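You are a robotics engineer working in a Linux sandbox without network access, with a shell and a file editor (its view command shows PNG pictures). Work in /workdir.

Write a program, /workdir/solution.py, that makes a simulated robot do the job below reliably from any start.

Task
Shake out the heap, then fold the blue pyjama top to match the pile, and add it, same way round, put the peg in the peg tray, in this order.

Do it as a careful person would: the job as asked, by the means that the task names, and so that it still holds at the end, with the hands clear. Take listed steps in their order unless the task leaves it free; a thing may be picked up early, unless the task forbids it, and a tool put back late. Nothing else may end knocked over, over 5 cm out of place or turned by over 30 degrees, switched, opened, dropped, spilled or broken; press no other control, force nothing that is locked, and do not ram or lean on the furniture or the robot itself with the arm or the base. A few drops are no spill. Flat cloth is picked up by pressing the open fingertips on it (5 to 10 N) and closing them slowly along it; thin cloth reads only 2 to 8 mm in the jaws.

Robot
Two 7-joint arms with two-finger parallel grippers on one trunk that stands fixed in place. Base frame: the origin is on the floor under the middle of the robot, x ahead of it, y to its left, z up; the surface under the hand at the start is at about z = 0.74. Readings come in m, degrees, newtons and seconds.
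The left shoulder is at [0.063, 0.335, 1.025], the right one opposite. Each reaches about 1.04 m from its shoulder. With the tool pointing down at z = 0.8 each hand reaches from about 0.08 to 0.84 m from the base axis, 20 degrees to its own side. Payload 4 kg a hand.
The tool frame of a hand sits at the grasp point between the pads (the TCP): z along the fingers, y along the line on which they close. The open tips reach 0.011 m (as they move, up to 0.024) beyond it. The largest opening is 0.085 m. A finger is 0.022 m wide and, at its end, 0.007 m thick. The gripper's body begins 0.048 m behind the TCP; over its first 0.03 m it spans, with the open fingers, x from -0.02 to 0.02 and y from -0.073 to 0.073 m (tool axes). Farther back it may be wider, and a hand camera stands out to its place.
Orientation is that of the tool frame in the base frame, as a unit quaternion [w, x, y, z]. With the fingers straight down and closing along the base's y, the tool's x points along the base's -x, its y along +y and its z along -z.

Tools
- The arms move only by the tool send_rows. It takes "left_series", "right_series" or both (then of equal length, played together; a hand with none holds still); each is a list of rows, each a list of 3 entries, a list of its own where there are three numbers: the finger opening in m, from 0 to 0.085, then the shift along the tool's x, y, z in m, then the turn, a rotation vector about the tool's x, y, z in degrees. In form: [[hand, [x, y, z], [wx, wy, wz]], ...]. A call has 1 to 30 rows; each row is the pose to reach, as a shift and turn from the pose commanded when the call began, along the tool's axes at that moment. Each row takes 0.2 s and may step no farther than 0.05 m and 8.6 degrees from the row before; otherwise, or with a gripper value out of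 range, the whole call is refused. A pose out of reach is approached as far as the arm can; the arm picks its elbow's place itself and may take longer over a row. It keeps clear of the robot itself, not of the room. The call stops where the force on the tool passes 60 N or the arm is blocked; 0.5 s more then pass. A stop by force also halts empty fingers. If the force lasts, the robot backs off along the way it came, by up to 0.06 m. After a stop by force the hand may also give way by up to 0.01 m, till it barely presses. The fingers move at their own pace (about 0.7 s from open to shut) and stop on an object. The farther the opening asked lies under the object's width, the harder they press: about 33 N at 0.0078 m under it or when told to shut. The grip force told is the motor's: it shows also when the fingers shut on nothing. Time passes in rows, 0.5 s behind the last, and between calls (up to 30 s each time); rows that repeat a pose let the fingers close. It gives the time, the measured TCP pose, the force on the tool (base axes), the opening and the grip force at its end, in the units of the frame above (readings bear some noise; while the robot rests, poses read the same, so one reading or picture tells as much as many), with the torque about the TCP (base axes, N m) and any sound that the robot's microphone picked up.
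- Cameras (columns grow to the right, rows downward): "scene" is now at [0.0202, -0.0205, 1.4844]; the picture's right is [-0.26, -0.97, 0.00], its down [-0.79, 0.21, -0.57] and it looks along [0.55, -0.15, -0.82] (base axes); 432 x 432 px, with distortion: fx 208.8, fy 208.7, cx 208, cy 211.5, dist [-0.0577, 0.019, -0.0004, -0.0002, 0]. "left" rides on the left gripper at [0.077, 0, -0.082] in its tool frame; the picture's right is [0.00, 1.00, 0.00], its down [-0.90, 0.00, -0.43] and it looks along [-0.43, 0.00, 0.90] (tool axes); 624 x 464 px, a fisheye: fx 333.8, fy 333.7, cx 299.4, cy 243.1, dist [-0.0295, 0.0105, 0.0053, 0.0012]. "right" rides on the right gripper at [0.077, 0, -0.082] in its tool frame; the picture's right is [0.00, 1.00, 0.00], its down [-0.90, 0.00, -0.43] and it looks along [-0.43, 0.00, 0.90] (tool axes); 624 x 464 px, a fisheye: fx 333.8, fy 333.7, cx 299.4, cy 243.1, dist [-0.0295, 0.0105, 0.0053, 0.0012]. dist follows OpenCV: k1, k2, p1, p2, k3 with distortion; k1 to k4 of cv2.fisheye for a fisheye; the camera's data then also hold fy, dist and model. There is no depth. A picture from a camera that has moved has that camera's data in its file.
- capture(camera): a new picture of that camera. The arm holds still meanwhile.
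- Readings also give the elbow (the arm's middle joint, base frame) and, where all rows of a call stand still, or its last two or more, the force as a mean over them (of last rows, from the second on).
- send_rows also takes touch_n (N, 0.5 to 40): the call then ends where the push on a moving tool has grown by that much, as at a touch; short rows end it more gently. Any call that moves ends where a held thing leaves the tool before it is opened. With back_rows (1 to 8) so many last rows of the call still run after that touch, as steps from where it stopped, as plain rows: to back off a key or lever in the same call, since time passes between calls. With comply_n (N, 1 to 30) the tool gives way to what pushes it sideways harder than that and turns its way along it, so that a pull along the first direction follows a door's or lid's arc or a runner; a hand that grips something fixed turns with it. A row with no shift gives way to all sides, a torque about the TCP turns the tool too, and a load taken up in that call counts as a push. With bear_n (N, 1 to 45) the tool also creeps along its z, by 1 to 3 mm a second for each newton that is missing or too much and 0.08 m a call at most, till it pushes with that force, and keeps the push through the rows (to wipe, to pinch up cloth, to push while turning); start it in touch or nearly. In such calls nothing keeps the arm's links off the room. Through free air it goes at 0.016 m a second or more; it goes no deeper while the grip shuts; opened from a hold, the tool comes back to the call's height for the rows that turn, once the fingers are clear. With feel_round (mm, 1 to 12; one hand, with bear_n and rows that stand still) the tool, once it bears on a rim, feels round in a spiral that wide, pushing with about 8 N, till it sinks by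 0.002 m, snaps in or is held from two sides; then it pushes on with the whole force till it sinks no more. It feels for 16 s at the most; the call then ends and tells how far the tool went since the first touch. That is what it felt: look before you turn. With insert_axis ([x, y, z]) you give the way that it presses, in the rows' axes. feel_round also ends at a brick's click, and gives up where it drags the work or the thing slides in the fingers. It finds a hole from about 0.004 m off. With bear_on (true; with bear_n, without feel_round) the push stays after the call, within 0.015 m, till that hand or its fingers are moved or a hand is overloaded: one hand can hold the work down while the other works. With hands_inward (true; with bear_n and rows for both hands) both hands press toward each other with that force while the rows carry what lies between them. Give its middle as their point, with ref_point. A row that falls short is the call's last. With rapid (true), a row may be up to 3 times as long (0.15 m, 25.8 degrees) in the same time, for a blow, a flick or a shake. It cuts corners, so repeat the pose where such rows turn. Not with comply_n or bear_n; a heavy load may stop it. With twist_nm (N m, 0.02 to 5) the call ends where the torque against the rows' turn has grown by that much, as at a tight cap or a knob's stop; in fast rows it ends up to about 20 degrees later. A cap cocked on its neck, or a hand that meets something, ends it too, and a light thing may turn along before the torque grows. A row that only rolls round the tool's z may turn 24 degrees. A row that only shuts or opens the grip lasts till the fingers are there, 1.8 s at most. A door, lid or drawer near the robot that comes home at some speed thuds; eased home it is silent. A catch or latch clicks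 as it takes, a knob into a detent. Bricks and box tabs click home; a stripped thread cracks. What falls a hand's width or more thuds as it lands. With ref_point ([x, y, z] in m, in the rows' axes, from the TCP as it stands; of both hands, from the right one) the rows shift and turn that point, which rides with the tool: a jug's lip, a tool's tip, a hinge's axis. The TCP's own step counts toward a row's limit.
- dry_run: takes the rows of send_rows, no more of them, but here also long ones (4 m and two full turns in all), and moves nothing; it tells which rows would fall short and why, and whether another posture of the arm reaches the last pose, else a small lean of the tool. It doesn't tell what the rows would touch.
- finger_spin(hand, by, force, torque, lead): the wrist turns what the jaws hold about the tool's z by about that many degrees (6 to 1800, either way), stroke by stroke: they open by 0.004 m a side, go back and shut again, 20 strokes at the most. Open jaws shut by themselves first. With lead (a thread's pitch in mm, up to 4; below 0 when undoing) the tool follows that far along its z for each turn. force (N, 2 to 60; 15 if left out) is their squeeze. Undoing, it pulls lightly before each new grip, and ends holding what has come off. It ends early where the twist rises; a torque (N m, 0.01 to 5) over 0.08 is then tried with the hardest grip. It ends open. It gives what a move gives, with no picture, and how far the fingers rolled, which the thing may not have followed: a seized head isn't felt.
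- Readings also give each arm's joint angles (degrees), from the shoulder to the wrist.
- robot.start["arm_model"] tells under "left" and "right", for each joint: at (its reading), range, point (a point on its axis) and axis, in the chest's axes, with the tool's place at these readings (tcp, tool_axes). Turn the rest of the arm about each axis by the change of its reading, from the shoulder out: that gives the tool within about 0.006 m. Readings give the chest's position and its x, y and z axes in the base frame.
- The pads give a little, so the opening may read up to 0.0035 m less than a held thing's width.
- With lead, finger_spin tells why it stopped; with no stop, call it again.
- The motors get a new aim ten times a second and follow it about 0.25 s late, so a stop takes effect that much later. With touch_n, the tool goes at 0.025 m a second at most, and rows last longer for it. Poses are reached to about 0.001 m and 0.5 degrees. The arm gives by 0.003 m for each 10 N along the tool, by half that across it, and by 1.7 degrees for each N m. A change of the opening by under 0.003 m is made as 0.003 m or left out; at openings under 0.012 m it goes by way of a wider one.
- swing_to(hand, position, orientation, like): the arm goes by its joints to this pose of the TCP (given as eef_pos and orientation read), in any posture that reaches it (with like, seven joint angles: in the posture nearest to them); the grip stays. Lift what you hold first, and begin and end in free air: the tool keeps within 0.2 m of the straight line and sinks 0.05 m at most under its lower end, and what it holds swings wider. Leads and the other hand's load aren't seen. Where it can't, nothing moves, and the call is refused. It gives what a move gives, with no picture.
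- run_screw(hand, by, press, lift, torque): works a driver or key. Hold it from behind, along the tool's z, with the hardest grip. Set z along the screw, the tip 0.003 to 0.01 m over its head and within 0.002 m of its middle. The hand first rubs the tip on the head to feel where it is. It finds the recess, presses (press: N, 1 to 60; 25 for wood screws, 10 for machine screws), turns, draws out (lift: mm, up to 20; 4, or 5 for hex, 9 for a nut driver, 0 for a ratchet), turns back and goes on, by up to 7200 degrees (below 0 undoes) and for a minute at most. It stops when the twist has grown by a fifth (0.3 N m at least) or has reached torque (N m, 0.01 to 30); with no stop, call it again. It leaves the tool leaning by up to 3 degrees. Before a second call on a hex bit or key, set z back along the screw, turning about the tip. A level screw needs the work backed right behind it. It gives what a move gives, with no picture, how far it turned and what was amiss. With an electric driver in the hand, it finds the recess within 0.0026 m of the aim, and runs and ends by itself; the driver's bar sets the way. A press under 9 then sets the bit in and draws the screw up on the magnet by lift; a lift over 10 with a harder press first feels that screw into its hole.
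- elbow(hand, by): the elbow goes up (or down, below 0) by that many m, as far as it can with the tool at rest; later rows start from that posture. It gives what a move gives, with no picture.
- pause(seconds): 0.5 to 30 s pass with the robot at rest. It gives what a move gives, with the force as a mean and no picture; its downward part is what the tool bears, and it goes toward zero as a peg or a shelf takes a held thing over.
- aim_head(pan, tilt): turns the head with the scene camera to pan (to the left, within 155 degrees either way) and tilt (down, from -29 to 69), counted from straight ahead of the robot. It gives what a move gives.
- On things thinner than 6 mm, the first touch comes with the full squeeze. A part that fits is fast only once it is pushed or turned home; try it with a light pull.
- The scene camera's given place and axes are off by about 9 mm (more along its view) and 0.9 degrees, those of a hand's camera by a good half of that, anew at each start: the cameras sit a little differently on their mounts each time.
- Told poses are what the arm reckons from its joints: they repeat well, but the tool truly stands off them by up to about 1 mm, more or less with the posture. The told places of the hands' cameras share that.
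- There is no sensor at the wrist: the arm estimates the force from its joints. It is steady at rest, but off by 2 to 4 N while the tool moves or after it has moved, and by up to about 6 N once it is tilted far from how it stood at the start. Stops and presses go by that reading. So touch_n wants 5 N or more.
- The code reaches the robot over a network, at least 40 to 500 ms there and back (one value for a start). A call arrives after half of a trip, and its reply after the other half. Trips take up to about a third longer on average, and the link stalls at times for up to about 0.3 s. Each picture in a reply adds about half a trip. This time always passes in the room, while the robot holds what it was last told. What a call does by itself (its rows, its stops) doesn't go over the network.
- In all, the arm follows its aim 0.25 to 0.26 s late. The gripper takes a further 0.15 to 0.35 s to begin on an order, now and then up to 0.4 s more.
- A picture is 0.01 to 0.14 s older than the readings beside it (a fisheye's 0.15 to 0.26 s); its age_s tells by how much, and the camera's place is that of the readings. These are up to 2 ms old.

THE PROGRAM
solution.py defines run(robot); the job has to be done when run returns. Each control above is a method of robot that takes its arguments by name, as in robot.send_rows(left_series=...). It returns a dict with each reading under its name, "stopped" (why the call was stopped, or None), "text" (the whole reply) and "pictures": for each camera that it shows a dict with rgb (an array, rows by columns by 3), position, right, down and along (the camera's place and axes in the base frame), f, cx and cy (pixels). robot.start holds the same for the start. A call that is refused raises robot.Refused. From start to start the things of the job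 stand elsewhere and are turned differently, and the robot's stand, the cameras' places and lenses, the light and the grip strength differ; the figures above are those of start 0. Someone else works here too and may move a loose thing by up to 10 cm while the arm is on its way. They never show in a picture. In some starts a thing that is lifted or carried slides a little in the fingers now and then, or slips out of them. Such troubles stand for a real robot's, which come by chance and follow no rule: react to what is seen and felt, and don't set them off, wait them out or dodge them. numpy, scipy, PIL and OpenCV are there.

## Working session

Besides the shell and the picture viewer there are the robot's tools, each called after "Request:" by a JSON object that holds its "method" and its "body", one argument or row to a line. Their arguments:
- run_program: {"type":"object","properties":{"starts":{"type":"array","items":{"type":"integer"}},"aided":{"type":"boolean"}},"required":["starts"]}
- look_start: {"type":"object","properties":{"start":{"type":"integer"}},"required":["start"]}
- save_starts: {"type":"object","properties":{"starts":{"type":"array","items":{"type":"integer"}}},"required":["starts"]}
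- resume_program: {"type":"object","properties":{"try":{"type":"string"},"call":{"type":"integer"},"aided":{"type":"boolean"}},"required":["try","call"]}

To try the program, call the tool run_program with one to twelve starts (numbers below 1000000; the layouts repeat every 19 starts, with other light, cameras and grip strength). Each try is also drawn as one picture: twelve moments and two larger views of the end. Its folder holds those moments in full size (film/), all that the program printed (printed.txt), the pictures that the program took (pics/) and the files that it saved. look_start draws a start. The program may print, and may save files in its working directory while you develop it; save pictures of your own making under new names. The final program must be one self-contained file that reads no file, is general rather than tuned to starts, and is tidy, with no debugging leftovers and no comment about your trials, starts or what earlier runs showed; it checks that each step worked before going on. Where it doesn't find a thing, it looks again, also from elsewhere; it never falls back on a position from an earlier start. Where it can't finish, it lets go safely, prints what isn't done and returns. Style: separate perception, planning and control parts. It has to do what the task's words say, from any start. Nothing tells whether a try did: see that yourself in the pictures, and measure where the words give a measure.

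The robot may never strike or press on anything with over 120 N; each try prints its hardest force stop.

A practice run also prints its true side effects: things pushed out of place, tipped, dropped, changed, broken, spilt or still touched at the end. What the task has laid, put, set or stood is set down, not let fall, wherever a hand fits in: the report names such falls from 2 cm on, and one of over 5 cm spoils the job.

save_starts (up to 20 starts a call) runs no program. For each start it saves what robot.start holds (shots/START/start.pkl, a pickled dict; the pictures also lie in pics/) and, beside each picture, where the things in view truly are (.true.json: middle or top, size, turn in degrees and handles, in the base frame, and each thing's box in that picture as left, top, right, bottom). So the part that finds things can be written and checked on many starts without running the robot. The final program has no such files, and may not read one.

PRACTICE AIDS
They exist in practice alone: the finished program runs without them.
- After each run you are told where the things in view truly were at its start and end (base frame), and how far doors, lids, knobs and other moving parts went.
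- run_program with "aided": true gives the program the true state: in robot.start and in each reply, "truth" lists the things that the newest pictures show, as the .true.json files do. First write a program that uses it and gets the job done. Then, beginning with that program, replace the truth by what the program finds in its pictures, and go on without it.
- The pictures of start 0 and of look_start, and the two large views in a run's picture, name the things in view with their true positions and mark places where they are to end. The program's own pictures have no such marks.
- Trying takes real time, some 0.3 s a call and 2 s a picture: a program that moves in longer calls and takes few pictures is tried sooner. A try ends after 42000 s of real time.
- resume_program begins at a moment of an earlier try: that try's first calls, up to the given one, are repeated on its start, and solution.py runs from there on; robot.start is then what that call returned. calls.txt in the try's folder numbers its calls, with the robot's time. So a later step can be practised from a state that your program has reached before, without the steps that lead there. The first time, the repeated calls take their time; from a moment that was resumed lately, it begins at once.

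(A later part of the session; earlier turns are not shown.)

```bash
cd /workdir && cat src/c_planning.py src/d_control.py src/run_survey.py src/devlog.py src/devtail.py
```

```text
# -------------------------------------------------------------------------------------- planning

def fingers_down(yaw, lean=0.0):
    """Tool rotation(s): the jaws close along heading yaw + 90 and lean about that line."""
    yaw, lean = np.broadcast_arrays(yaw, lean)
    return Rotation.from_euler('ZY', np.stack([yaw, 180 + lean], -1), degrees=True)


def camera_pose(xy, height, yaw, pitch=0.0):
    """Tool pose that holds the hand camera over a point, with that point in the free part of the picture."""
    rotation = Rotation.from_euler('y', -pitch, degrees=True) * fingers_down(yaw, 11)
    return np.r_[xy, TABLE_Z + height] - rotation.apply(CAMERA), rotation


class Arm:
    """Kinematic model of one arm; every method works on a batch of postures."""

    RADII = np.array([0.05] * 3 + [0.07] + [0.05] * 4 + [0.055] + [0.045] * 3 + [0.03] * 2 + [0.02, 0.03, 0.04])
    COMFORT = np.array([30, 30, 30, 12, 40, 14, 25])    # joint margins below which a posture costs

    def __init__(self, start, hand):
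        model = start['arm_model'][hand]
        chest, axes = np.array(start['chest position']), np.array(start['chest axes']).T
        self.side = 1 if hand == 'left' else -1
        self.rest = np.array(model['at'])
        self.low, self.high = np.array(model['range']).T
        self.low[3], self.high[3], self.low[5] = 18, self.high[3] + 4, -5    # no straight elbow or wrist
        self.points = np.array(model['point']) @ axes.T + chest
        self.axes = np.array(model['axis']) @ axes.T
        self.axes /= length(self.axes)[:, None]
        self.tcp = axes @ model['tcp'] + chest
        self.tool = axes @ np.array(model['tool_axes']).T
        self.shoulder = self.points[1]
        self.hand_length = length(self.tcp - self.points[5]) + TIP

    def forward(self, joints):
        """TCP, tool axes, joint places and joint axes."""
        turn, shift = np.tile(np.eye(3), (len(joints), 1, 1)), np.zeros((len(joints), 3))
        points, axes = [], []
        for angles, point, axis in zip(np.radians(joints - self.rest).T, self.points, self.axes):
            points.append(turn @ point + shift)
            axes.append(turn @ axis)
            turn = turn @ Rotation.from_rotvec(angles[:, None] * axis).as_matrix()
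            shift = points[-1] - turn @ point
        return turn @ self.tcp + shift, turn @ self.tool, np.stack(points, 1), np.stack(axes, 1)

    def follow(self, joints, position, rotation, steps=2):
        """Postures that the arm takes when it goes to nearby poses with the least joint motion."""
        for _ in range(steps):
            tcp, tool, points, axes = self.forward(joints)
            error = np.hstack([position - tcp, 0.3 * (rotation * Rotation.from_matrix(tool).inv()).as_rotvec()])
            rates = np.concatenate([np.cross(axes, tcp[:, None] - points), 0.3 * axes], 2)
            step = (rates @ np.linalg.solve(rates.transpose(0, 2, 1) @ rates + 2e-4 * np.eye(6), error[..., None]))[..., 0]
            joints = joints + np.degrees(step) / np.maximum(1, 2 * np.abs(step).max(1))[:, None]
        return joints

    def posture(self, position, rotation, swivel):
        """Elbow-up postures for poses, with the elbow swung outward by swivel degrees."""
        bearing = heading((position - self.shoulder).T)
        yaw = heading(rotation.apply([0, 1, 0]).T) - 90
        roll = -self.side * wrapped(yaw - bearing - 180)
        joints = np.tile([0.0, 30, 0, 85, 0, 65, 0], (len(position), 1))
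        joints[:, 0], joints[:, 2], joints[:, 4] = -self.side * bearing - 0.9 * swivel, -1.1 * swivel, 0.6 * swivel
        joints[:, 6] = np.clip(roll - 0.3 * swivel, -160, 160)
        return self.follow(joints, position, rotation, 12)

    def balls(self, joints):
        """Middles of the balls (of RADII) that stand for the links, the gripper and its camera."""
        tcp, tool, points, _ = self.forward(joints)
        x, y, z = tool.transpose(2, 0, 1)
        shoulder, elbow, wrist = points[:, 1], points[:, 3], points[:, 5]
        return np.stack([shoulder + (elbow - shoulder) * t for t in (0.4, 0.6, 0.8, 1)]
                        + [elbow + (wrist - elbow) * t for t in (0.2, 0.4, 0.6, 0.8, 1)]
                        + [tcp - z * back for back in (0.24, 0.17, 0.11)]
                        + [tcp - z * 0.06 + y * out for out in (-0.03, 0.03)]
                        + [tcp, tcp - z * 0.09 + x * 0.077, tcp - z * 0.17 + x * 0.05], 1)


# --------------------------------------------------------------------------------------- control

class Hands:
    """Moves the hands through poses of the base frame and takes their cameras' pictures."""

    def __init__(self, robot):
        self.robot, self.reading = robot, robot.start
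        self.arms = {hand: Arm(robot.start, hand) for hand in HANDS}
        self.aim = {hand: self.measured(hand) for hand in HANDS}
        self.opening = {hand: min(self.width(hand), OPEN) for hand in HANDS}
        self.camera_shift = {hand: np.zeros(3) for hand in HANDS}

    def call(self, tool, **arguments):
        try:
            reply = getattr(self.robot, tool)(**arguments)
        except self.robot.Refused as refusal:
            raise Failed(f'{tool} was refused: {refusal}') from None
        self.reading = {**self.reading, **reply}
        return reply

    def measured(self, hand):
        return (np.array(self.reading[hand + '_eef_pos']),
                Rotation.from_quat(np.roll(self.reading[hand + '_orientation'], -1)))

    def width(self, hand):
        return self.reading[hand + '_gripper_width']

    def is_at(self, hand, pose, near=0.003, turned=1.0):
        position, rotation = self.measured(hand)
        return length(position - pose[0]) < near and np.degrees((rotation.inv() * pose[1]).magnitude()) < turned

    def picture(self, hand):
        """A picture taken past the open fingers, with the camera's corrected place."""
        if self.opening[hand] < OPEN - 0.002:
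            self.set_opening({hand: OPEN})
        camera = dict(self.call('capture', camera=hand)['pictures'][hand])
        camera['axes'] = np.array([camera[name] for name in ('right', 'down', 'along')])
        camera['position'] = np.array(camera['position']) + self.camera_shift[hand] @ camera['axes']
        camera['clear'] = clear_pixels(camera, *self.measured(hand))
        return camera

    def swing(self, hand, pose, posture=None):
        """Take an empty hand through free air to a pose."""
        position, rotation = pose
        if posture is None:
            if self.is_at(hand, pose):
                return
            posture = self.arms[hand].posture(position[None], Rotation.concatenate([rotation]), np.array([10.0]))[0]
        self.call('swing_to', hand=hand, position=position.tolist(),
                  orientation=np.roll(rotation.as_quat(), 1).tolist(), like=posture.tolist())
        self.aim[hand] = self.measured(hand)
        if not self.is_at(hand, pose, 0.01, 3):
            raise Failed(f'the {hand} arm was stopped on its way')

    def send(self, rows, **options):
        """Play rows of (position, rotation, opening) per hand. Returns whether they ran to their end."""
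        for first in range(0, len(next(iter(rows.values()))), 30):
            parts = {hand: series[first:first + 30] for hand, series in rows.items()}
            arguments = {}
            for hand, part in parts.items():
                origin, back = self.aim[hand][0], self.aim[hand][1].inv()
                arguments[hand + '_series'] = [
                    [float(opening), back.apply(position - origin).tolist(), (back * rotation).as_rotvec(degrees=True).tolist()]
                    for position, rotation, opening in part]
            stopped = self.call('send_rows', **arguments, **options)['stopped']
            arrived = True
            for hand, part in parts.items():
                position, rotation, self.opening[hand] = part[-1]
                if 'bear_n' in options and not stopped:
                    push = rotation.apply(UP)
                    self.aim[hand] = position + push * ((self.measured(hand)[0] - position) @ push + 0.002), rotation
                else:
                    arrived &= self.is_at(hand, part[-1], 0.02, 8)
                    self.aim[hand] = (position, rotation) if self.is_at(hand, part[-1]) and not stopped else self.measured(hand)
            if stopped or not arrived:
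                return False
        return True

    def move(self, poses, step=0.045, opening=None, **options):
        """Take hands together in straight lines through their lists of poses."""
        rows = {hand: [] for hand in poses}
        last = {hand: self.aim[hand] for hand in poses}
        for goals in zip(*poses.values()):
            legs = {hand: (goal[0] - last[hand][0], (last[hand][1].inv() * goal[1]).as_rotvec())
                    for hand, goal in zip(poses, goals)}
            count = max(int(max(length(shift) / step, np.degrees(length(turn)) / 8)) + 1 for shift, turn in legs.values())
            for hand, (shift, turn) in legs.items():
                rows[hand] += [(last[hand][0] + shift * t, last[hand][1] * Rotation.from_rotvec(turn * t),
                                self.opening[hand] if opening is None else opening) for t in np.arange(1, count + 1) / count]
            last = dict(zip(poses, goals))
        return self.send(rows, **options)

    def shift(self, shifts, **options):
        return self.move({hand: [(self.aim[hand][0] + by, self.aim[hand][1])] for hand, by in shifts.items()}, **options)

    def set_opening(self, openings):
        self.send({hand: [(*self.aim[hand], opening)] for hand, opening in openings.items()})


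def run(robot):
    H=Hands(robot); data={'truth':{x['name']:x for x in robot.start['truth'] if 'centre' in x}}
    def snap(name,h,*a):
        H.swing(h,camera_pose(*a)); data[name]=H.picture(h); data['truth'].update(DEV['truth']); return data[name]
    c=snap('r0','right',(0.45,-0.35),0.5,270,10)
    l=snap('l0','left',(0.45,0.1),0.58,90,20)
    heap=View(l).find('top',0.005,1).middle; pile=View(c,0.05).find('pile',0.005,1).middle
    snap('la','left',heap,0.45,250); snap('lb','left',heap,0.45,70)
    snap('lt','left',(0.5,heap[1]+0.1),0.58,90,20)
    snap('ra','right',pile,0.45,110); snap('rb','right',pile,0.45,290); snap('rc','right',pile+[0.12,-0.05],0.45,270,10)
    pickle.dump(data,open('survey.pkl','wb'))


# ======== development only ========
import time, json, pickle, traceback
LOG = open('log.txt', 'w')
np.set_printoptions(precision=3, suppress=True, linewidth=200, legacy='1.25')
def log(*a): print(*a, file=LOG, flush=True)
DEV = dict(calls=0, truth={}, n=0)
def _brief(r):
    out = ['t=%.1f' % r['time_s']]
    for h in HANDS:
        out.append('%s p%s f%s w%.4f q%s' % (h[0].upper(), np.round(r[h+'_eef_pos'], 3).tolist(), r[h+'_contact_force'], r[h+'_gripper_width'], np.round(r[h+'_joint angles']).astype(int).tolist()))
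    out += [l for l in r['text'].split('\n') if not l.startswith(('time_s', 'left_', 'right_', 'chest', 'head pan')) and 'allow a turn' not in l]
    if r['stopped']: out.append('STOPPED')
    return ' | '.join(out).replace(', ', ',')
_call = Hands.call
def _logged(self, tool, **kw):
    t = time.time()
    try: r = _call(self, tool, **kw)
    except Failed as e: log('REFUSED', tool, kw.get('hand'), kw.get('position'), e); raise
    DEV['calls'] += 1
    if tool == 'capture':
        DEV['truth'] = {x['name']: x for x in r.get('truth') or [] if 'centre' in x}
        log('#%d cap %s' % (DEV['calls'], kw['camera']), json.dumps({k: v for k, v in DEV['truth'].get('blue pyjama top', {}).items() if k in ('top_z', 'own_corners', 'lies_open', 'neck')}))
    else:
        name = tool if tool != 'send_rows' else 'rows%d' % len(kw.get('left_series', kw.get('right_series'))) + ''.join(' ' + k for k in kw if 'series' not in k)
        log('#%d %s %.0fs' % (DEV['calls'], name, time.time() - t), _brief(r))
    return r
Hands.call = _logged

_run = run
def run(robot):
    try: _run(robot)
    except BaseException as e: log(traceback.format_exc()); print('CRASH', repr(e)[:200])
```

```bash
cd /workdir && cat old/dev0.py old/dev1.py
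```

```text
import time, json
import cv2
import numpy as np
from scipy import ndimage, optimize
from scipy.spatial.transform import Rotation as Rot
HANDS = ('left', 'right')
TABLE_Z = 0.74
LOG=open('log.txt','w')
def log(*a): print(*a,file=LOG,flush=True)
np.set_printoptions(precision=3,suppress=True,linewidth=200)
UP=np.array([0,0,1.0])

def project(cam, points):
    d = np.asarray(points, float) - np.asarray(cam['position'])
    x, y, z = (d @ np.asarray(cam[k]) for k in ('right', 'down', 'along'))
    k = cam['dist']
    if cam['model'] == 'fisheye':
        r = np.hypot(x, y) + 1e-12
        t = np.arctan2(r, z)
        g = t * (1 + k[0] * t**2 + k[1] * t**4 + k[2] * t**6 + k[3] * t**8) / r
        u, v = x * g, y * g
    else:
        a, b = x / np.maximum(z, 1e-3), y / np.maximum(z, 1e-3)
        r2 = a * a + b * b
        g = 1 + k[0] * r2 + k[1] * r2**2 + k[4] * r2**3
        u = a * g + 2 * k[2] * a * b + k[3] * (r2 + 2 * a * a)
        v = b * g + k[2] * (r2 + 2 * b * b) + 2 * k[3] * a * b
    return np.stack([cam['f'] * u + cam['cx'], cam['fy'] * v + cam['cy']], -1)

class TopView:
    X1,Y1,RES=1.05,0.7,0.002
    SHAPE=(475,750)
    def __init__(s,cam,z=TABLE_Z+0.003):
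        r,c=np.indices(s.SHAPE)
        uv=project(cam,np.stack([s.X1-r*s.RES,s.Y1-c*s.RES,np.full(s.SHAPE,z)],-1)).astype(np.float32)
        s.rgb=cv2.remap(cam['rgb'],uv[...,0],uv[...,1],cv2.INTER_LINEAR)
        f=cv2.GaussianBlur(s.rgb.astype(np.float32),(0,0),0.8)+4
        a,b=np.log(f[...,0]/f[...,1]),np.log(f[...,2]/f[...,1])
        neutral=(f[...,1]>70)&(np.abs(a-0.07)<0.17)&(np.abs(b+0.1)<0.2)
        neutral[:100]=False; neutral[390:]=False; neutral[:,:130]=False; neutral[:,600:]=False
        s.a,s.b=a-np.median(a[neutral]),b-np.median(b[neutral]); s.light=f[...,1]/np.median(f[...,1][neutral])
    def world(s,px): 
        px=np.asarray(px,float); return np.stack([s.X1-px[...,1]*s.RES,s.Y1-px[...,0]*s.RES],-1)
    def px(s,xy):
        xy=np.asarray(xy,float); return np.stack([(s.Y1-xy[...,1])/s.RES,(s.X1-xy[...,0])/s.RES],-1)
    def blue(s):
        m=((s.b-s.a>0.42)&(s.b>-0.28*s.a)&(s.light>0.1)).astype(np.uint8)
        m=cv2.morphologyEx(m,cv2.MORPH_OPEN,np.ones((3,3),np.uint8))
        cs,_=cv2.findContours(m,cv2.RETR_EXTERNAL,cv2.CHAIN_APPROX_NONE)
        c=max(cs,key=cv2.contourArea)
        m[:]=0; cv2.drawContours(m,[c],-1,1,-1)
        return m,s.world(c[:,0])

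def resample(outline,step=0.002):
    p=np.vstack([outline,outline[:1]]); t=np.r_[0,np.cumsum(np.linalg.norm(np.diff(p,axis=0),axis=1))]
    u=np.arange(0,t[-1],step); return np.stack([np.interp(u,t,p[:,k]) for k in (0,1)],1)

def tips(outline,arm=0.03,widest=125):
    p=resample(ndimage.gaussian_filter1d(outline,1.0,axis=0,mode='wrap')); k=round(arm/0.002)
    a=np.roll(p,k,0)-p; b=np.roll(p,-k,0)-p
    a/=np.linalg.norm(a,axis=1)[:,None]; b/=np.linalg.norm(b,axis=1)[:,None]
    sign=np.sign(np.sum(p[:,0]*np.roll(p[:,1],-1)-p[:,1]*np.roll(p[:,0],-1)))
    ang=np.degrees(np.arctan2(sign*(b[:,0]*a[:,1]-b[:,1]*a[:,0]),(a*b).sum(1)))%360
    ang=ndimage.gaussian_filter1d(ang,1,mode='wrap')
    idx=np.flatnonzero((ang==ndimage.minimum_filter1d(ang,k+1,mode='wrap'))&(ang<widest))
    return [dict(p=p[i],angle=ang[i],inward=(a[i]+b[i])/np.linalg.norm(a[i]+b[i])) for i in idx]

def down(yaw=0.0, pitch=0.0, roll=0.0, head=0.0):
    return Rot.from_euler('z', head, degrees=True)*Rot.from_euler('y', -pitch, degrees=True)*Rot.from_euler('x', roll, degrees=True)*Rot.from_euler('z', yaw, degrees=True) * Rot.from_matrix(np.diag([-1.0, 1.0, -1.0]))

SHOULDER={'left':np.array([0.06,0.335]),'right':np.array([0.06,-0.335])}
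def easy(h,p,yaw):
    """Fingers down, leant away from the shoulder as far as the height and distance need."""
    d=np.asarray(p[:2])-SHOULDER[h]; r=np.linalg.norm(d); az=np.degrees(np.arctan2(d[1],d[0]))
    for lean in sorted(range(-40,70,2),key=abs):
        w=np.hypot(r-0.31*np.sin(np.radians(lean)),p[2]+0.31*np.cos(np.radians(lean))-1.025)
        if 0.31<w<0.675: break
    return down(yaw-az,lean,0,az)

def brief(r):
    out=['t=%.1f'%r['time_s']]
    for h in HANDS:
        out.append('%s p%s f%s w%.4f q%s'%(h[0].upper(),r[h+'_eef_pos'],r[h+'_contact_force'],r[h+'_gripper_width'],np.round(r[h+'_joint angles']).astype(int).tolist()))
    out+=[l for l in r['text'].split('\n') if not l.startswith(('time_s','left_','right_','chest','head pan')) and 'allow a turn' not in l]
    if r['stopped']: out.append('STOPPED '+str(r['stopped']))
    return ' | '.join(out).replace(', ',',')

class Arms:
    def __init__(s, robot):
        s.robot = robot; s.last = robot.start; s.calls=0; s.truth=robot.start.get('truth'); s.n=0
        s.grip = {h: (0.0 if robot.start[h+'_grip_force']>10 else min(0.085, robot.start[h+'_gripper_width'])) for h in HANDS}
        s.aim={h:s.measured(h) for h in HANDS}
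    def measured(s, h):
        w,x,y,z = s.last[h+'_orientation']
        return np.array(s.last[h+'_eef_pos']), Rot.from_quat([x,y,z,w])
    def pose(s,h): return s.aim[h]
    def call(s,name,**kw):
        t=time.time(); r=getattr(s.robot,name)(**kw); s.calls+=1
        if name!='capture':
            s.last=r; log('#%d %s %.0fs'%(s.calls,name if name!='send_rows' else len(kw.get('left_series',kw.get('right_series'))),time.time()-t),brief(r))
        return r
    def swing(s,h,p,R,like):
        x,y,z,w=R.as_quat(); s.call('swing_to',hand=h,position=list(map(float,p)),orientation=[w,x,y,z],like=like); s.aim[h]=s.measured(h)
    def path(s, ways, step=0.045, turn=8.0, hold=0, **kw):
        cur={h:s.pose(h)+(s.grip[h],) for w in ways for h in w if h in HANDS}
        rows={h:[] for h in cur}
        for w in ways:
            n=w.get('n',1); seg={}
            for h in cur:
                p0,R0,g0=cur[h]; p,R,g=w.get(h,(None,None,None))
                p = p0 if p is None else np.array(p,float); g=g0 if g is None else g
                R = R0 if R is None else R if isinstance(R,Rot) else easy(h,p,R)
                n = max(n, int(np.ceil(np.linalg.norm(p-p0)/w.get('step',step))), int(np.ceil(np.degrees((R0.inv()*R).magnitude())/turn)))
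                seg[h]=(p0,R0,p,R,g); cur[h]=(p,R,g)
            for h,(p0,R0,p,R,g) in seg.items():
                rv = (R0.inv()*R).as_rotvec()
                rows[h]+=[(p0+(p-p0)*t, R0*Rot.from_rotvec(rv*t), g) for t in np.arange(1,n+1)/n]
        for h in rows: rows[h]+=[rows[h][-1]]*hold
        return s.play(rows, **kw)
    def move(s, **kw):
        goals = {h: kw.pop(h) for h in ('left','right','n') if h in kw}
        return s.path([goals], **kw)
    def play(s, rows, **kw):
        n = len(next(iter(rows.values())))
        for i in range(0,n,30):
            args = {}
            for h,r in rows.items():
                p0,R0 = s.pose(h)
                args[h+'_series'] = [[float(g), R0.inv().apply(p-p0).tolist(), (R0.inv()*R).as_rotvec(degrees=True).tolist()] for p,R,g in r[i:i+30]]
                s.grip[h] = r[i:i+30][-1][2]
            s.call('send_rows',**args, **kw)
            for h,r in rows.items():
                want=r[i:i+30][-1][:2]; got=s.measured(h)
                off=np.linalg.norm(want[0]-got[0]); offr=np.degrees((want[1].inv()*got[1]).magnitude())
                if 'bear_n' in kw or s.last['stopped'] or off>0.003 or offr>1:
                    s.aim[h]=got
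                    if 'bear_n' not in kw: log('   off',h,round(off,4),round(offr,1))
                else: s.aim[h]=want
            if s.last['stopped']: break
        return s.last
    def cap(s, cam):
        r=s.call('capture',camera=cam); s.truth=r.get('truth') or []
        s.top=([x for x in s.truth if 'blue' in x['name']]+[None])[0]
        log('#%d cap'%s.calls,cam,json.dumps(s.top))
        return r['pictures'][cam]
    def view(s,cam,name):
        v=TopView(s.cap(cam)); im=v.rgb.copy()
        if s.top:
            for p,c in zip(s.top['own_corners']+[s.top['neck']],[(255,0,0),(255,0,0),(0,200,0),(0,200,0),(255,0,255)]): cv2.circle(im,tuple(v.px(p[:2]).round().astype(int).tolist()),3,c,1)
        s.n+=1; cv2.imwrite('v%02d_%s.png'%(s.n,name),im[...,::-1]); return v

def closing_yaw(h,direction):
    """Yaw in the hand's easy range at which the jaws close along direction."""
    y=np.degrees(np.arctan2(direction[1],direction[0]))-90
    mid=160 if h=='left' else 200
    return mid+(y-mid+90)%180-90

def pinch(A,spots,opening=0.035,force=7,z=TABLE_Z,slow=True):
    A.path([{h:([p[0],p[1],z+0.12],down(yaw),opening) for h,(p,yaw) in spots.items()},
            {h:([p[0],p[1],z+0.029],down(yaw),opening) for h,(p,yaw) in spots.items()}])
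    gs=[opening]*3+([opening/2,0.0] if slow else [0.0])
    A.play({h:[A.pose(h)+(g,) for g in gs] for h in spots},bear_n=force)

def shake(A,hands,n=2,d=(0,0,-0.1)):
    A.play({h:[(A.pose(h)[0]+np.array(d)*k,A.pose(h)[1],0.0) for k in (1,1,0,0)*n] for h in hands},rapid=True)

def stretch(A,most,force=5):
    l,r=A.pose('left')[0],A.pose('right')[0]; d=np.linalg.norm(l-r); u=(l-r)/d
    A.move(left=(l+u*(most-d)/2,None,None),right=(r-u*(most-d)/2,None,None),touch_n=force,step=0.005)
    d=np.linalg.norm(A.pose('left')[0]-A.pose('right')[0]); log('stretched',round(d,3)); return d

def look(A,yc,name):
    A.path([{h:(A.pose(h)[0]+UP*0.08,None,None) for h in HANDS if A.pose(h)[0][2]<0.9} or dict(left=(None,None,None)),
        dict(left=([0.46,yc-0.02,1.22],down(90,20),0.085),right=([0.42,-0.4,1.1],down(200),0.085))])
    return A.view('left',name)

# ---------------- kinematics
class Kinematics:
    def __init__(self, start, hand):
        m = start.get('arm_model',DEV_MODEL)[hand]
        self.hand = hand
        self.chest, self.axes = np.array(start['chest position']), np.array(start['chest axes']).T
        self.at, self.range = np.array(m['at']), np.array(m['range'])
        self.point = np.array(m['point']) @ self.axes.T + self.chest
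        self.axis = np.array(m['axis']) @ self.axes.T
        self.axis /= np.linalg.norm(self.axis, axis=1)[:, None]
        self.tcp = self.axes @ m['tcp'] + self.chest
        self.tool = self.axes @ np.array(m['tool_axes']).T
    def forward(self, q):
        R, t = np.tile(np.eye(3), (len(q), 1, 1)), np.zeros((len(q), 3))
        points, axes = [], []
        for i, (p, a) in enumerate(zip(self.point, self.axis)):
            points.append(R @ p + t); axes.append(R @ a)
            R = R @ Rot.from_rotvec(np.radians(q[:, i] - self.at[i])[:, None] * a).as_matrix()
            t = points[-1] - R @ p
        return R @ self.tcp + t, R @ self.tool, np.stack(points, 1), np.stack(axes, 1)
    def follow(self, q, p, R, steps=2):
        for _ in range(steps):
            tcp, tool, points, axes = self.forward(q)
            e = np.hstack([p - tcp, 0.3 * Rot.from_matrix(R @ tool.transpose(0, 2, 1)).as_rotvec()])
            J = np.concatenate([np.cross(axes, tcp[:, None] - points), 0.3 * axes], 2)
            dq = (J @ np.linalg.solve(J.transpose(0, 2, 1) @ J + 2e-4 * np.eye(6), e[..., None]))[..., 0]
            q = q + np.degrees(dq) / np.maximum(1, np.abs(dq).max(1) / 0.5)[:, None]
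        return q
    def posture(self, p, R, swivel):
        side = 1 if self.hand == 'left' else -1
        d = p[:, :2] - self.point[1, :2]
        az = np.degrees(np.arctan2(d[:, 1], d[:, 0]))
        yaw = np.degrees(np.arctan2(-R[:, 0, 1], R[:, 1, 1]))
        roll = -side * ((yaw - az) % 360 - 180)
        q = np.zeros((len(p), 7)) + [0, 30, 0, 85, 0, 65, 0]
        q[:, 0], q[:, 2], q[:, 4] = -side * az - 0.9 * swivel, -1.1 * swivel, 0.6 * swivel
        q[:, 6] = np.clip(roll - 0.3*swivel, -160, 160)
        return self.follow(q, p, R, 12)
    def balls(self, q):
        tcp, tool, points, _ = self.forward(q)
        mix = lambda a, b, ts: [a + (b - a) * t for t in ts]
        x, y, z = tool[..., 0], tool[..., 1], tool[..., 2]
        c = (mix(points[:, 1], points[:, 3], (0.4, 0.6, 0.8)) + [points[:, 3]] + mix(points[:, 3], points[:, 5], (0.2, 0.4, 0.6, 0.8, 1))
             + [tcp - z * s for s in (0.24, 0.17, 0.11)] + [tcp - z * 0.06 + y * s for s in (-0.03, 0.03)] + [tcp, tcp - z * 0.09 + x * 0.077, tcp - z * 0.17 + x * 0.05])
        return np.stack(c, 1)
RADII = np.array([0.05] * 3 + [0.07] + [0.05] * 4 + [0.055] + [0.045] * 3 + [0.03] * 2 + [0.02, 0.03, 0.04])

def simulate(kin, tracks, swivels, sub=3):
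    """tracks: per option a list of (p, R). Returns cost per option, balls [option, moment, ball, 3], first posture."""
    P = np.array([[w[0] for w in t] for t in tracks]); R = np.array([[w[1].as_matrix() for w in t] for t in tracks])
    q0 = q = kin.posture(P[:, 0], R[:, 0], np.array(swivels, float))
    cost = np.zeros(len(P)); balls = []
    for k in range(P.shape[1]):
        j = max(k - 1, 0)
        turn = Rot.from_matrix(R[:, j].transpose(0, 2, 1) @ R[:, k]).as_rotvec()
        for t in (np.arange(1, sub + 1) / sub if k else [1]):
            p = P[:, j] + (P[:, k] - P[:, j]) * t
            q = kin.follow(q, p, R[:, j] @ Rot.from_rotvec(turn * t).as_matrix())
            b = kin.balls(q); balls.append(b)
            margin = np.minimum(q - kin.range[:, 0], kin.range[:, 1] - q)
            margin[:, 3] = np.minimum(q[:, 3] - 18, kin.range[3, 1] - q[:, 3]+4)
            margin[:, 5] = np.minimum(margin[:, 5]+5, q[:,5]+5)
            c = (np.maximum(0, 1 - margin / np.array([30,30,30,12,40,14,25])) ** 2).sum(1) + np.maximum(0, np.linalg.norm(b[:, 14] - p, axis=1) - 0.002) * 300
            cost = np.maximum(cost, c)
    return cost, np.stack(balls, 1), q0

def choose(kins, options):
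    """options[hand]: list of (track, extra cost). Returns cost, {hand: (track, posture)}, clearance"""
    best = {}
    for h, opts in options.items():
        full = [(t, c + s / 400, s) for t, c in opts for s in (0, 25, 50)]
        cost, balls, q0 = simulate(kins[h], [f[0] for f in full], [f[2] for f in full])
        cost += [f[1] for f in full]
        keep = np.argsort(cost)[:24]
        best[h] = [(cost[i], balls[i].astype(np.float32), full[i][0], q0[i]) for i in keep]
    if len(best) == 1:
        (h, b), = best.items()
        return b[0][0], {h: b[0][2:]}, 1
    top = None
    for l in best['left']:
        for r in best['right']:
            if top and l[0] + r[0] > top[0]: break
            gap = (np.linalg.norm(l[1][:, :, None] - r[1][:, None], axis=-1) - RADII[:, None] - RADII).min()
            c = l[0] + r[0] + max(0, 1 - gap / 0.06) ** 2 * 1.5
            if not top or c < top[0]: top = (c, {'left': l[2:], 'right': r[2:]}, gap)
    return top

def pinch_pose(yaw, lean):
    """Fingers down, leant about the line on which they close, so that both tips stay level."""
    return down(yaw) * Rot.from_euler('y', lean, degrees=True)
def tip_drop(lean): return 0.024*np.cos(np.radians(lean))+0.011*abs(np.sin(np.radians(lean)))

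def fold_options(p, line_point, inward, z=TABLE_Z):
    r = (line_point - p) @ inward
    base = np.degrees(np.arctan2(inward[1], inward[0])) - 90
    opts = []
    for dy in (0, 45, 90, 135, 180, 225, 270, 315):
        for lean in (0, -12, 12, -24, 24):
            R = pinch_pose(base + dy, lean)
            tip = lambda xy, h: np.r_[xy, z + h] - R.apply([0, 0, 0.024]) + [0,0,0.011*abs(np.sin(np.radians(lean)))]
            track = [(tip(p, 0.15), R), (tip(p, 0.004), R)]
            track += [(tip(p + inward * r * (1 - np.cos(a)), 0.012 * a / np.pi + 0.85 * r * np.sin(a)), R) for a in np.radians([45,90,135,180])]
            opts.append((track, (lean / 40) ** 2 + 0.25*abs(np.sin(np.radians(dy)))))
    return opts
```

```bash
cd /workdir && cat old/dev2.py old/dev3.py old/run.py geo.py zoom.py sheet.py lg.sh
```

```text
TORSO=np.array([(0.25,0.161),(0.10,0.159),(0,0.151),(0,-0.151),(0.10,-0.159),(0.25,-0.161)])
YOKE=np.array([(0.395,0.137),(0.443,0.055),(0.432,0),(0.443,-0.055),(0.395,-0.137)])
def along(poly,step=0.01):
    t=np.r_[0,np.cumsum(np.linalg.norm(np.diff(poly,axis=0),axis=1))]; u=np.linspace(0,t[-1],int(t[-1]/step)+1)
    return np.stack([np.interp(u,t,poly[:,k]) for k in (0,1)],1)
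def unit(deg): return np.array([np.cos(np.radians(deg)),np.sin(np.radians(deg))])
def placed(pts,pose): return pose[:2]+np.outer(pts[:,0],unit(pose[2]))+np.outer(pts[:,1],unit(pose[2]+90))
def fit_torso(v,m,guess):
    sd=(ndimage.distance_transform_edt(1-m)-ndimage.distance_transform_edt(m))*v.RES
    pts=np.vstack([along(TORSO),along(YOKE)])
    f=lambda x: ndimage.map_coordinates(sd,v.px(placed(pts,x))[:,::-1].T,order=1,mode='nearest')
    r=optimize.least_squares(f,guess,loss='soft_l1',f_scale=0.005,x_scale=[1,1,300],diff_step=None)
    return r.x,np.mean(np.abs(f(r.x))<0.01)

def reach(A,plan):
    for h in sorted(plan,key=lambda h:-plan[h][0][0][0][0]):
        tr,q=plan[h]; A.swing(h,tr[0][0],tr[0][1],q.tolist())
def grab(A,plan,opening,force=7):
    A.path([{h:tr[1]+(opening,) for h,(tr,q) in plan.items()}],step=0.03)
    A.play({h:[A.pose(h)+(g,) for g in [opening]*2+[0.0]] for h in plan},bear_n=force)
def follow(A,plan,a,b=None,**kw):
    n=len(next(iter(plan.values()))[0])
    A.path([{h:tr[k]+(None,) for h,(tr,q) in plan.items()} for k in range(a,b or n)],**kw)
def release(A,hands,opening=0.03):
    A.move(**{h:(None,None,opening) for h in hands})
    A.move(**{h:(A.pose(h)[0]+UP*0.17,None,None) for h in hands})
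def park(A,K,yc,name):
    spots={'right':([0.42,-0.4,1.1],down(200)),'left':([0.46,yc+0.02,1.22],down(90,20))}
    for h,(p,R) in spots.items():
        q=K[h].posture(np.array([p]),R.as_matrix()[None],np.array([10.]))[0]
        try: A.swing(h,p,R,q.tolist())
        except A.robot.Refused as e:
            log('refused',e); o=[x for x in HANDS if x!=h][0]
            A.move(**{o:(A.pose(o)[0]+[0,0.15 if o=='left' else -0.15,0.05],None,None)}); A.swing(h,p,R,q.tolist())
    A.move(left=(None,None,0.085))
    return A.view('left',name)

def side_fold(A,K,v,pose,sd,f=0.09):
    m,o=v.blue(); ax,lat=unit(pose[2]),unit(pose[2]+90)*sd
    pts=v.world(np.argwhere(m)[:,::-1])-pose[:2]; u,w=pts@ax,pts@lat
    hem=pose[:2]+ax*0.022+lat*(w[(u>0.012)&(u<0.035)].max()-0.018)
    sel=(u>0.30); wm=w[sel].max(); us=np.clip(u[sel&(w>wm-0.015)].max()-0.015,0.31,0.38)
    sl=pose[:2]+ax*us+lat*(w[np.abs(u-us)<0.008].max()-0.018)
    log('fold',hem,sl,us,wm)
    line=pose[:2]+lat*f
    plans=[choose(K,{a:fold_options(hem,line,-lat),b:fold_options(sl,line,-lat)}) for a,b in (HANDS,HANDS[::-1])]
    cost,plan,gap=min(plans,key=lambda p:p[0]); log('plan',cost,gap,{h:plan[h][1].round() for h in plan})
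    reach(A,plan); grab(A,plan,0.03); follow(A,plan,2,step=0.03); release(A,HANDS)

def stack_options(p,pose,sd,pile,half,hem_s=0.10):
    c,ang,zt=pile; a=unit(ang); hang=(p-pose[:2])@unit(pose[2]); opts=[]
    side=-unit(ang+90)*sd
    turn=(ang-pose[2]-180+180)%360-180
    at=lambda s,h: np.r_[c+a*s+side*half,zt+h]
    end=0.1145-(0.443-hang)
    for yaw in np.arange(0,360,90)+pose[2]:
        for lean in (0,-12,12):
          for tilt in (0,20):
            R=pinch_pose(yaw,lean); R2=Rot.from_euler('z',turn,degrees=True)*R
            R3=Rot.from_rotvec(-np.r_[unit(ang+90),0]*tilt,degrees=True)*R2
            tip=lambda P,R: (P-R.apply([0,0,0.024]),R)
            tr=[tip(np.r_[p,TABLE_Z+0.15],R),tip(np.r_[p,TABLE_Z+0.006],R),tip(np.r_[p-unit(pose[2])*0.06,TABLE_Z+0.2],R),
                tip(np.r_[p-unit(pose[2])*0.16,zt+hang+0.03],Rot.from_euler('y',-tilt,degrees=True)*R),
                tip(at(hem_s+0.01,hang+0.03),R3),tip(at(hem_s,hang+0.005),R3),tip(at(hem_s-0.07,hang-0.04),R3),tip(at(-0.115,hang-hem_s-0.115+0.01),R2),
                tip(at(-0.06,0.195),R2),tip(at(0.02,0.13),R2),tip(at(end-0.01,0.05),R2),tip(at(end,0.018),R2)]
            opts.append((tr,(lean/40)**2+0.4*abs(np.sin(np.radians(yaw-pose[2])))+tilt/100))
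    return opts

def stack(A,K,v,pose,pile):
    m,o=v.blue(); ax,lat=unit(pose[2]),unit(pose[2]+90)
    pts=v.world(np.argwhere(m)[:,::-1])-pose[:2]; u,w=pts@ax,pts@lat
    us=0.40; sel=np.abs(u-us)<0.008; lo,hi=w[sel].min()+0.018,w[sel].max()-0.018; log('shoulders',lo,hi,u.max())
    P={'right':pose[:2]+ax*us+lat*hi,'left':pose[:2]+ax*us+lat*lo}
    cost,plan,gap=choose(K,{h:stack_options(P[h],pose,sd,pile,(hi-lo)/2) for h,sd in (('right',1),('left',-1))})
    log('plan',cost,gap,{h:plan[h][1].round() for h in plan})
    reach(A,plan); grab(A,plan,0.04); follow(A,plan,2,5); A.cap('scene'); follow(A,plan,5,8,step=0.03); A.cap('scene'); follow(A,plan,8,step=0.03); release(A,HANDS,0.04)

def half_fold(A,K,v,pose,mid=0.218):
    m,o=v.blue(); ax,lat=unit(pose[2]),unit(pose[2]+90)
    pts=v.world(np.argwhere(m)[:,::-1])-pose[:2]; u,w=pts@ax,pts@lat
    sel=np.abs(u-0.03)<0.008; lo,hi=w[sel].min()+0.022,w[sel].max()-0.022
    P={h:pose[:2]+lat*s+ax*(u[np.abs(w-s)<0.008].min()+0.018) for h,s in (('right',hi),('left',lo))}
    log('half',lo,hi,P,u.min(),u.max())
    cost,plan,gap=choose(K,{h:fold_options(P[h],pose[:2]+ax*mid,ax,TABLE_Z+0.004) for h in HANDS})
    log('plan',cost,gap,{h:plan[h][1].round() for h in plan})
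    reach(A,plan); grab(A,plan,0.03); follow(A,plan,2,step=0.035); release(A,HANDS)

def carry_options(p,pose,sd,pile,half,hang=0.205):
    c,ang,zt=pile; a=unit(ang); opts=[]; ax=unit(pose[2])
    side=-unit(ang+90)*sd
    turn=(ang-pose[2]-180+180)%360-180
    at=lambda s,h: np.r_[c+a*s+side*half,zt+h]
    end=0.1145-hang
    for yaw in np.array([90,270])+pose[2]:
        for lean in (0,-12,12,-24,24):
          for tilt in (-12,0,15):
            R=pinch_pose(yaw,lean); R2=Rot.from_euler('z',turn,degrees=True)*R
            R3=Rot.from_rotvec(-np.r_[unit(ang+90),0]*tilt,degrees=True)*R2
            tip=lambda P,R: (P-R.apply([0,0,0.024])+UP*0.011*abs(np.sin(np.radians(lean))),R)
            tr=[tip(np.r_[p,TABLE_Z+0.15],R),tip(np.r_[p,TABLE_Z+0.015],R),tip(np.r_[p+ax*0.05,TABLE_Z+0.12],R),
                tip(np.r_[p+ax*0.12,zt+hang+0.04],R),
                tip(at(0.13,hang+0.04),R2),tip(at(0.11,hang-0.005),R2),tip(at(0.02,hang*0.62),R3),tip(at(end+0.03,0.05),R3),tip(at(end,0.018),R3)]
            opts.append((tr,(lean/40)**2+(15-tilt)/100))
    return opts

def carry(A,K,v,pose,pile):
    m,o=v.blue(); ax,lat=unit(pose[2]),unit(pose[2]+90)
    pts=v.world(np.argwhere(m)[:,::-1])-pose[:2]; u,w=pts@ax,pts@lat
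    sel=np.abs(u-u.min()-0.035)<0.008; lo,hi=w[sel].min()+0.025,w[sel].max()-0.025
    P={h:pose[:2]+lat*s+ax*(u[np.abs(w-s)<0.008].min()+0.02) for h,s in (('right',hi),('left',lo))}
    log('carry',lo,hi,P,u.min(),u.max())
    cost,plan,gap=choose(K,{h:carry_options(P[h],pose,sd,pile,(hi-lo)/2,u.max()-u.min()-0.012) for h,sd in (('right',1),('left',-1))})
    log('plan',cost,gap,{h:plan[h][1].round() for h in plan})
    if A is None: return plan
    reach(A,plan); grab(A,plan,0.05); follow(A,plan,2,5); A.cap('scene'); follow(A,plan,5,step=0.03); A.cap('scene'); release(A,HANDS,0.04)

def tip(P,R):
    """TCP pose that puts the lower edge of the fingertips at P."""
    x=R.apply([1,0,0]); return (np.asarray(P,float)-R.apply([0,0,0.024])+UP*0.011*abs(x[2]),R)
def track_options(points,close,leans=(0,-12,12,-24,24),tilts=None):
    base=np.degrees(np.arctan2(close[1],close[0]))-90; opts=[]
    for dy in (0,180):
        for lean in leans:
            R=pinch_pose(base+dy,lean)
            opts.append(([tip(P,R if tilts is None else tilts[k]*R) for k,P in enumerate(points)],(lean/40)**2))
    return opts
def P3(xy,h): return np.r_[xy,TABLE_Z+h]
def relay(A,K,pose):
    ax,lat=unit(pose[2]),unit(pose[2]+90); o={}
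    for h,sd in (('right',1),('left',-1)):
        p=pose[:2]+ax*0.376+lat*sd*0.13
        o[h]=track_options([P3(p,0.15),P3(p,0.008),P3(p-ax*0.03,0.12),P3(p-ax*0.14,0.27),P3(p-ax*0.06,0.13),P3(p-ax*0.005,0.04),P3(p+ax*0.005,0.012)],ax)
    cost,plan,gap=choose(K,o); log('plan',cost,gap,{h:plan[h][1].round() for h in plan})
    reach(A,plan); grab(A,plan,0.025); follow(A,plan,2,4); A.cap('scene'); shake(A,HANDS,2,(0,0,-0.05)); A.cap('scene'); follow(A,plan,4); release(A,HANDS)

def relay(A,K,pose):
    ax,lat=unit(pose[2]),unit(pose[2]+90); o={}
    for h,sd in (('right',1),('left',-1)):
        p=pose[:2]+ax*0.378+lat*sd*0.125
        o[h]=track_options([P3(p,0.15),P3(p,0.004),P3(p-ax*0.07,0.12),P3(p-ax*0.20,0.27),P3(p-ax*0.06,0.18),P3(p+ax*0.035,0.07),P3(p+ax*0.07,0.012)],ax)
    cost,plan,gap=choose(K,o); log('plan',cost,gap,{h:plan[h][1].round() for h in plan})
    reach(A,plan); grab(A,plan,0.032); follow(A,plan,2,4); shake(A,HANDS,2,(0,0,-0.05)); follow(A,plan,4); release(A,HANDS)

def arc_options(p,inward,travel,h0=0.004,h1=0.012,rise=0.4,ahead=0.0):
    pts=[P3(p,0.15),P3(p,h0)]+[P3(p+inward*travel*(1-np.cos(a))/2,h0+(h1-h0)*a/np.pi+rise*travel*np.sin(a)) for a in np.radians([45,90,135,180])]
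    return track_options(pts,inward)

def frame(v,pose):
    m,o=v.blue(); ax,lat=unit(pose[2]),unit(pose[2]+90)
    pts=v.world(np.argwhere(m)[:,::-1])-pose[:2]; return ax,lat,pts@ax,pts@lat

def side_fold(A,K,v,pose,sd,f=0.093,op=0.03):
    ax,lat,u,w=frame(v,pose); lat=lat*sd; w=w*sd
    wh=w[(u>0.012)&(u<0.035)].max()-0.02
    sel=(u>0.26); k=np.argmax(np.where(sel,w+0.3*u,-1)); near=np.hypot(u-u[k],w-w[k])<0.03
    us=u[near].mean(); ws=w[np.abs(u-us)<0.008].max()-0.022
    log('fold',wh,us,ws)
    hem=arc_options(pose[:2]+ax*0.022+lat*wh,-lat,2*(wh-op/2-f))
    sl=arc_options(pose[:2]+ax*us+lat*ws,-lat,2*(ws-op/2-f),h1=0.018)
    cost,plan,gap=min([choose(K,{a:hem,b:sl}) for a,b in (HANDS,HANDS[::-1])],key=lambda p:p[0]); log('plan',cost,gap,{h:plan[h][1].round() for h in plan})
    reach(A,plan); grab(A,plan,op); follow(A,plan,2,step=0.025); release(A,HANDS)

def refit(v,pose,sd):
    """Pose after the fold of side sd, from the other side, the hem and the collar."""
    m,o=v.blue(); sdist=(ndimage.distance_transform_edt(1-m)-ndimage.distance_transform_edt(m))*v.RES
    pts=np.vstack([along(TORSO),along(YOKE)]); pts=pts[pts[:,1]*sd<0.07]
    f=lambda x: ndimage.map_coordinates(sdist,v.px(placed(pts,x))[:,::-1].T,order=1,mode='nearest')
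    r=optimize.least_squares(f,pose,loss='soft_l1',f_scale=0.005,x_scale=[1,1,300]); return r.x

def profile(v,pose,name):
    ax,lat,u,w=frame(v,pose)
    log(name,'u',round(u.min(),3),round(u.max(),3),[(s,round(w[np.abs(u-s)<0.005].min(),3),round(w[np.abs(u-s)<0.005].max(),3)) for s in (0.03,0.13,0.23,0.3,0.37) if (np.abs(u-s)<0.005).any()])

def half_fold(A,K,v,pose,op=0.032,over=0.005):
    ax,lat,u,w=frame(v,pose)
    sel=np.abs(u-u.min()-0.03)<0.008; lo,hi=w[sel].min()+0.024,w[sel].max()-0.024
    o={}
    for h,s in (('right',hi),('left',lo)):
        u0=u[np.abs(w-s)<0.008].min()+0.021
        o[h]=arc_options(pose[:2]+lat*s+ax*u0,ax,u.max()+over-(0.021+op/2-0.008)-u0,0.008,0.025)
    cost,plan,gap=choose(K,o); log('plan',cost,gap,{h:plan[h][1].round() for h in plan})
    reach(A,plan); grab(A,plan,op); follow(A,plan,2,step=0.035); release(A,HANDS)

def carry(A,K,v,pose,pile,op=0.04):
    ax,lat,u,w=frame(v,pose)
    sel=np.abs(u-u.min()-0.035)<0.008; lo,hi=w[sel].min()+0.028,w[sel].max()-0.028
    P={h:pose[:2]+lat*s+ax*(u[np.abs(w-s)<0.008].min()+0.012) for h,s in (('right',hi),('left',lo))}
    log('carry',lo,hi,P,u.min(),u.max())
    cost,plan,gap=choose(K,{h:carry_options(P[h],pose,sd,pile,(hi-lo)/2,0.195) for h,sd in (('right',1),('left',-1))})
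    log('plan',cost,gap,{h:plan[h][1].round() for h in plan})
    reach(A,plan); grab(A,plan,op); follow(A,plan,2,5); A.cap('scene'); follow(A,plan,5,step=0.03); A.cap('left'); A.cap('right'); release(A,HANDS,0.03)

def grab(A,plan,opening,force=7):
    hands=list(plan)
    for k in range(3):
        A.path([{h:plan[h][0][1]+(opening,) for h in hands}],step=0.03)
        A.play({h:[A.pose(h)+(g,) for g in [opening]*2+[opening/2,0.0]] for h in hands},bear_n=force)
        hands=[h for h in hands if A.last[h+'_gripper_width']<0.0015]
        if not hands: return
        log('MISS',hands); opening+=0.008
        A.move(**{h:(A.pose(h)[0]+UP*0.025,None,None) for h in hands}); A.move(**{h:(None,None,opening) for h in hands})
    raise SystemExit
def run(robot):
    A = Arms(robot); K={h:Kinematics(robot.start,h) for h in HANDS}
    A.cap('scene'); t=[x for x in A.truth if 'yellow' in x['name']][0]; pile=(np.array(t['centre'][:2]),t['yaw']+90,0.79)
    v=A.view('left','pre'); m,o=v.blue()
    pose,sc=fit_torso(v,m,[o[:,0].max(),o[:,1].mean(),180]); log(pose,sc); yc=pose[1]
    relay(A,K,pose); v=park(A,K,yc,'relay'); m,o=v.blue()
    pose,sc=fit_torso(v,m,[o[:,0].max(),o[:,1].mean(),180]); log(pose,sc); profile(v,pose,'flat'); assert sc>0.7
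    side_fold(A,K,v,pose,1); v=park(A,K,yc,'side'); pose=refit(v,pose,1); log(pose); profile(v,pose,'one')
    side_fold(A,K,v,pose,-1); v=park(A,K,yc,'side'); profile(v,pose,'two')
    half_fold(A,K,v,pose); v=park(A,K,yc,'half'); profile(v,pose,'half')
    carry(A,K,v,pose,pile)
    A.move(left=([0.35,0.1,1.1],None,None))
    c=pile[0]; p,R=[c[0],c[1],1.15],down(270,15)
    A.swing('right',p,R,K['right'].posture(np.array([p]),R.as_matrix()[None],np.array([10.]))[0].tolist()); A.move(right=(None,None,0.085)); A.cap('right'); A.cap('scene')
import numpy as np, cv2, json, pickle
def project(cam,P):
    P=np.asarray(P,float); d=P-np.asarray(cam['position'])
    x=d@np.asarray(cam['right']); y=d@np.asarray(cam['down']); z=d@np.asarray(cam['along'])
    k=cam['dist']
    if cam['model']=='fisheye':
        r=np.hypot(x,y)+1e-12; th=np.arctan2(r,z)
        td=th*(1+k[0]*th**2+k[1]*th**4+k[2]*th**6+k[3]*th**8)
        u=x/r*td; v=y/r*td
    else:
        z=np.maximum(z,1e-3)
        a=x/z;b=y/z;r2=a*a+b*b
        g=1+k[0]*r2+k[1]*r2**2+k[4]*r2**3
        u=a*g+2*k[2]*a*b+k[3]*(r2+2*a*a); v=b*g+k[2]*(r2+2*b*b)+2*k[3]*a*b
    return np.stack([cam['f']*u+cam['cx'],cam['fy']*v+cam['cy']],-1)
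def ortho(cam,z,x0,x1,y0,y1,res=0.001,rgb=None):
    xs=x1-res*np.arange(round((x1-x0)/res)); ys=y1-res*np.arange(round((y1-y0)/res))
    X,Y=np.meshgrid(xs,ys,indexing='ij')
    uv=project(cam,np.stack([X,Y,X*0+z],-1)).astype(np.float32)
    return cv2.remap(cam['rgb'] if rgb is None else rgb,uv[...,0],uv[...,1],cv2.INTER_LINEAR)
def load(p):
    p=p.replace('.png','')
    c=json.load(open(p+'.json')); c['rgb']=cv2.imread(p+'.png')[...,::-1].copy(); return c
def start(i): return pickle.load(open(f'/workdir/shots/{i}/start.pkl','rb'))
def truth(i):
    d={}
    for c in ['scene','left','right']:
        for t in json.load(open(f'/workdir/shots/{i}/pics/000_{c}.true.json'))['things']:
            if 'centre' in t: d[t['name']]=t
    return d
def grid(ims,n):
    ims=list(ims)
    while len(ims)%n: ims.append(ims[0]*0)
    return np.vstack([np.hstack(ims[i:i+n]) for i in range(0,len(ims),n)])
import sys,geo,glob,cv2,numpy as np
# zoom.py RUN [cam] [x0 x1 y0 y1 z] : ortho views of a run's pictures
run=sys.argv[1]; cam=sys.argv[2] if len(sys.argv)>2 else 'left'
x0,x1,y0,y1,z=map(float,sys.argv[3:8]) if len(sys.argv)>3 else (0.2,0.78,-0.15,0.38,0.746)
ims=[]
for f in sorted(glob.glob(f'/workdir/runs/{run}*/pics/*.png')):
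    if not any(k in f.split('/')[-1] for k in cam.split(',')): continue
    c=geo.load(f); im=geo.ortho(c,z,x0,x1,y0,y1,0.00125)
    im=np.clip((im.astype(float)-50)*1.25,0,255).astype(np.uint8)
    for y in np.arange(-0.6,0.6,0.1): cv2.line(im,(int((y1-y)*800),0),(int((y1-y)*800),8),(255,0,0),1)
    for x in np.arange(0,1,0.1): cv2.line(im,(0,int((x1-x)*800)),(8,int((x1-x)*800)),(255,0,0),1)
    cv2.putText(im,f.split('/')[-1][:-4],(12,22),0,0.5,(255,0,0),1)
    ims.append(im)
cv2.imwrite('/workdir/view/a.png',geo.grid(ims,min(4,len(ims)))[...,::-1])
import sys,glob,cv2,numpy as np
from geo import grid
run=sys.argv[1]; pats=sys.argv[2].split(','); n=int(sys.argv[3]) if len(sys.argv)>3 else 6; sc=float(sys.argv[4]) if len(sys.argv)>4 else 0.8
ims=[]
for pat in pats:
  for d in sorted(glob.glob(f'runs/{run}*'),key=lambda d:(d[:9],int(d.split('start')[1]))):
    for f in sorted(glob.glob(f'{d}/v*{pat}*.png')):
        im=cv2.imread(f)[75:455,130:490]; im=cv2.resize(im,None,fx=sc,fy=sc,interpolation=cv2.INTER_AREA)
        cv2.putText(im,d.split('start')[1]+' '+f.split('/')[-1][1:-4],(3,14),0,0.5,(0,0,255),1); ims.append(im)
cv2.imwrite('view/a.png',grid(ims,n))
#!/bin/bash
for d in runs/$1*; do grep -v 'swing\|^#.*s t=\|off\|cap scene' $d/log.txt | sed 's/np.float64//g; s/"name": "blue pyjama top", //; s/"corners": \[[^"]*\]\], //' | cut -c1-260;  grep 'STOPPED\|out of reach' $d/log.txt | cut -c1-400; done
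```

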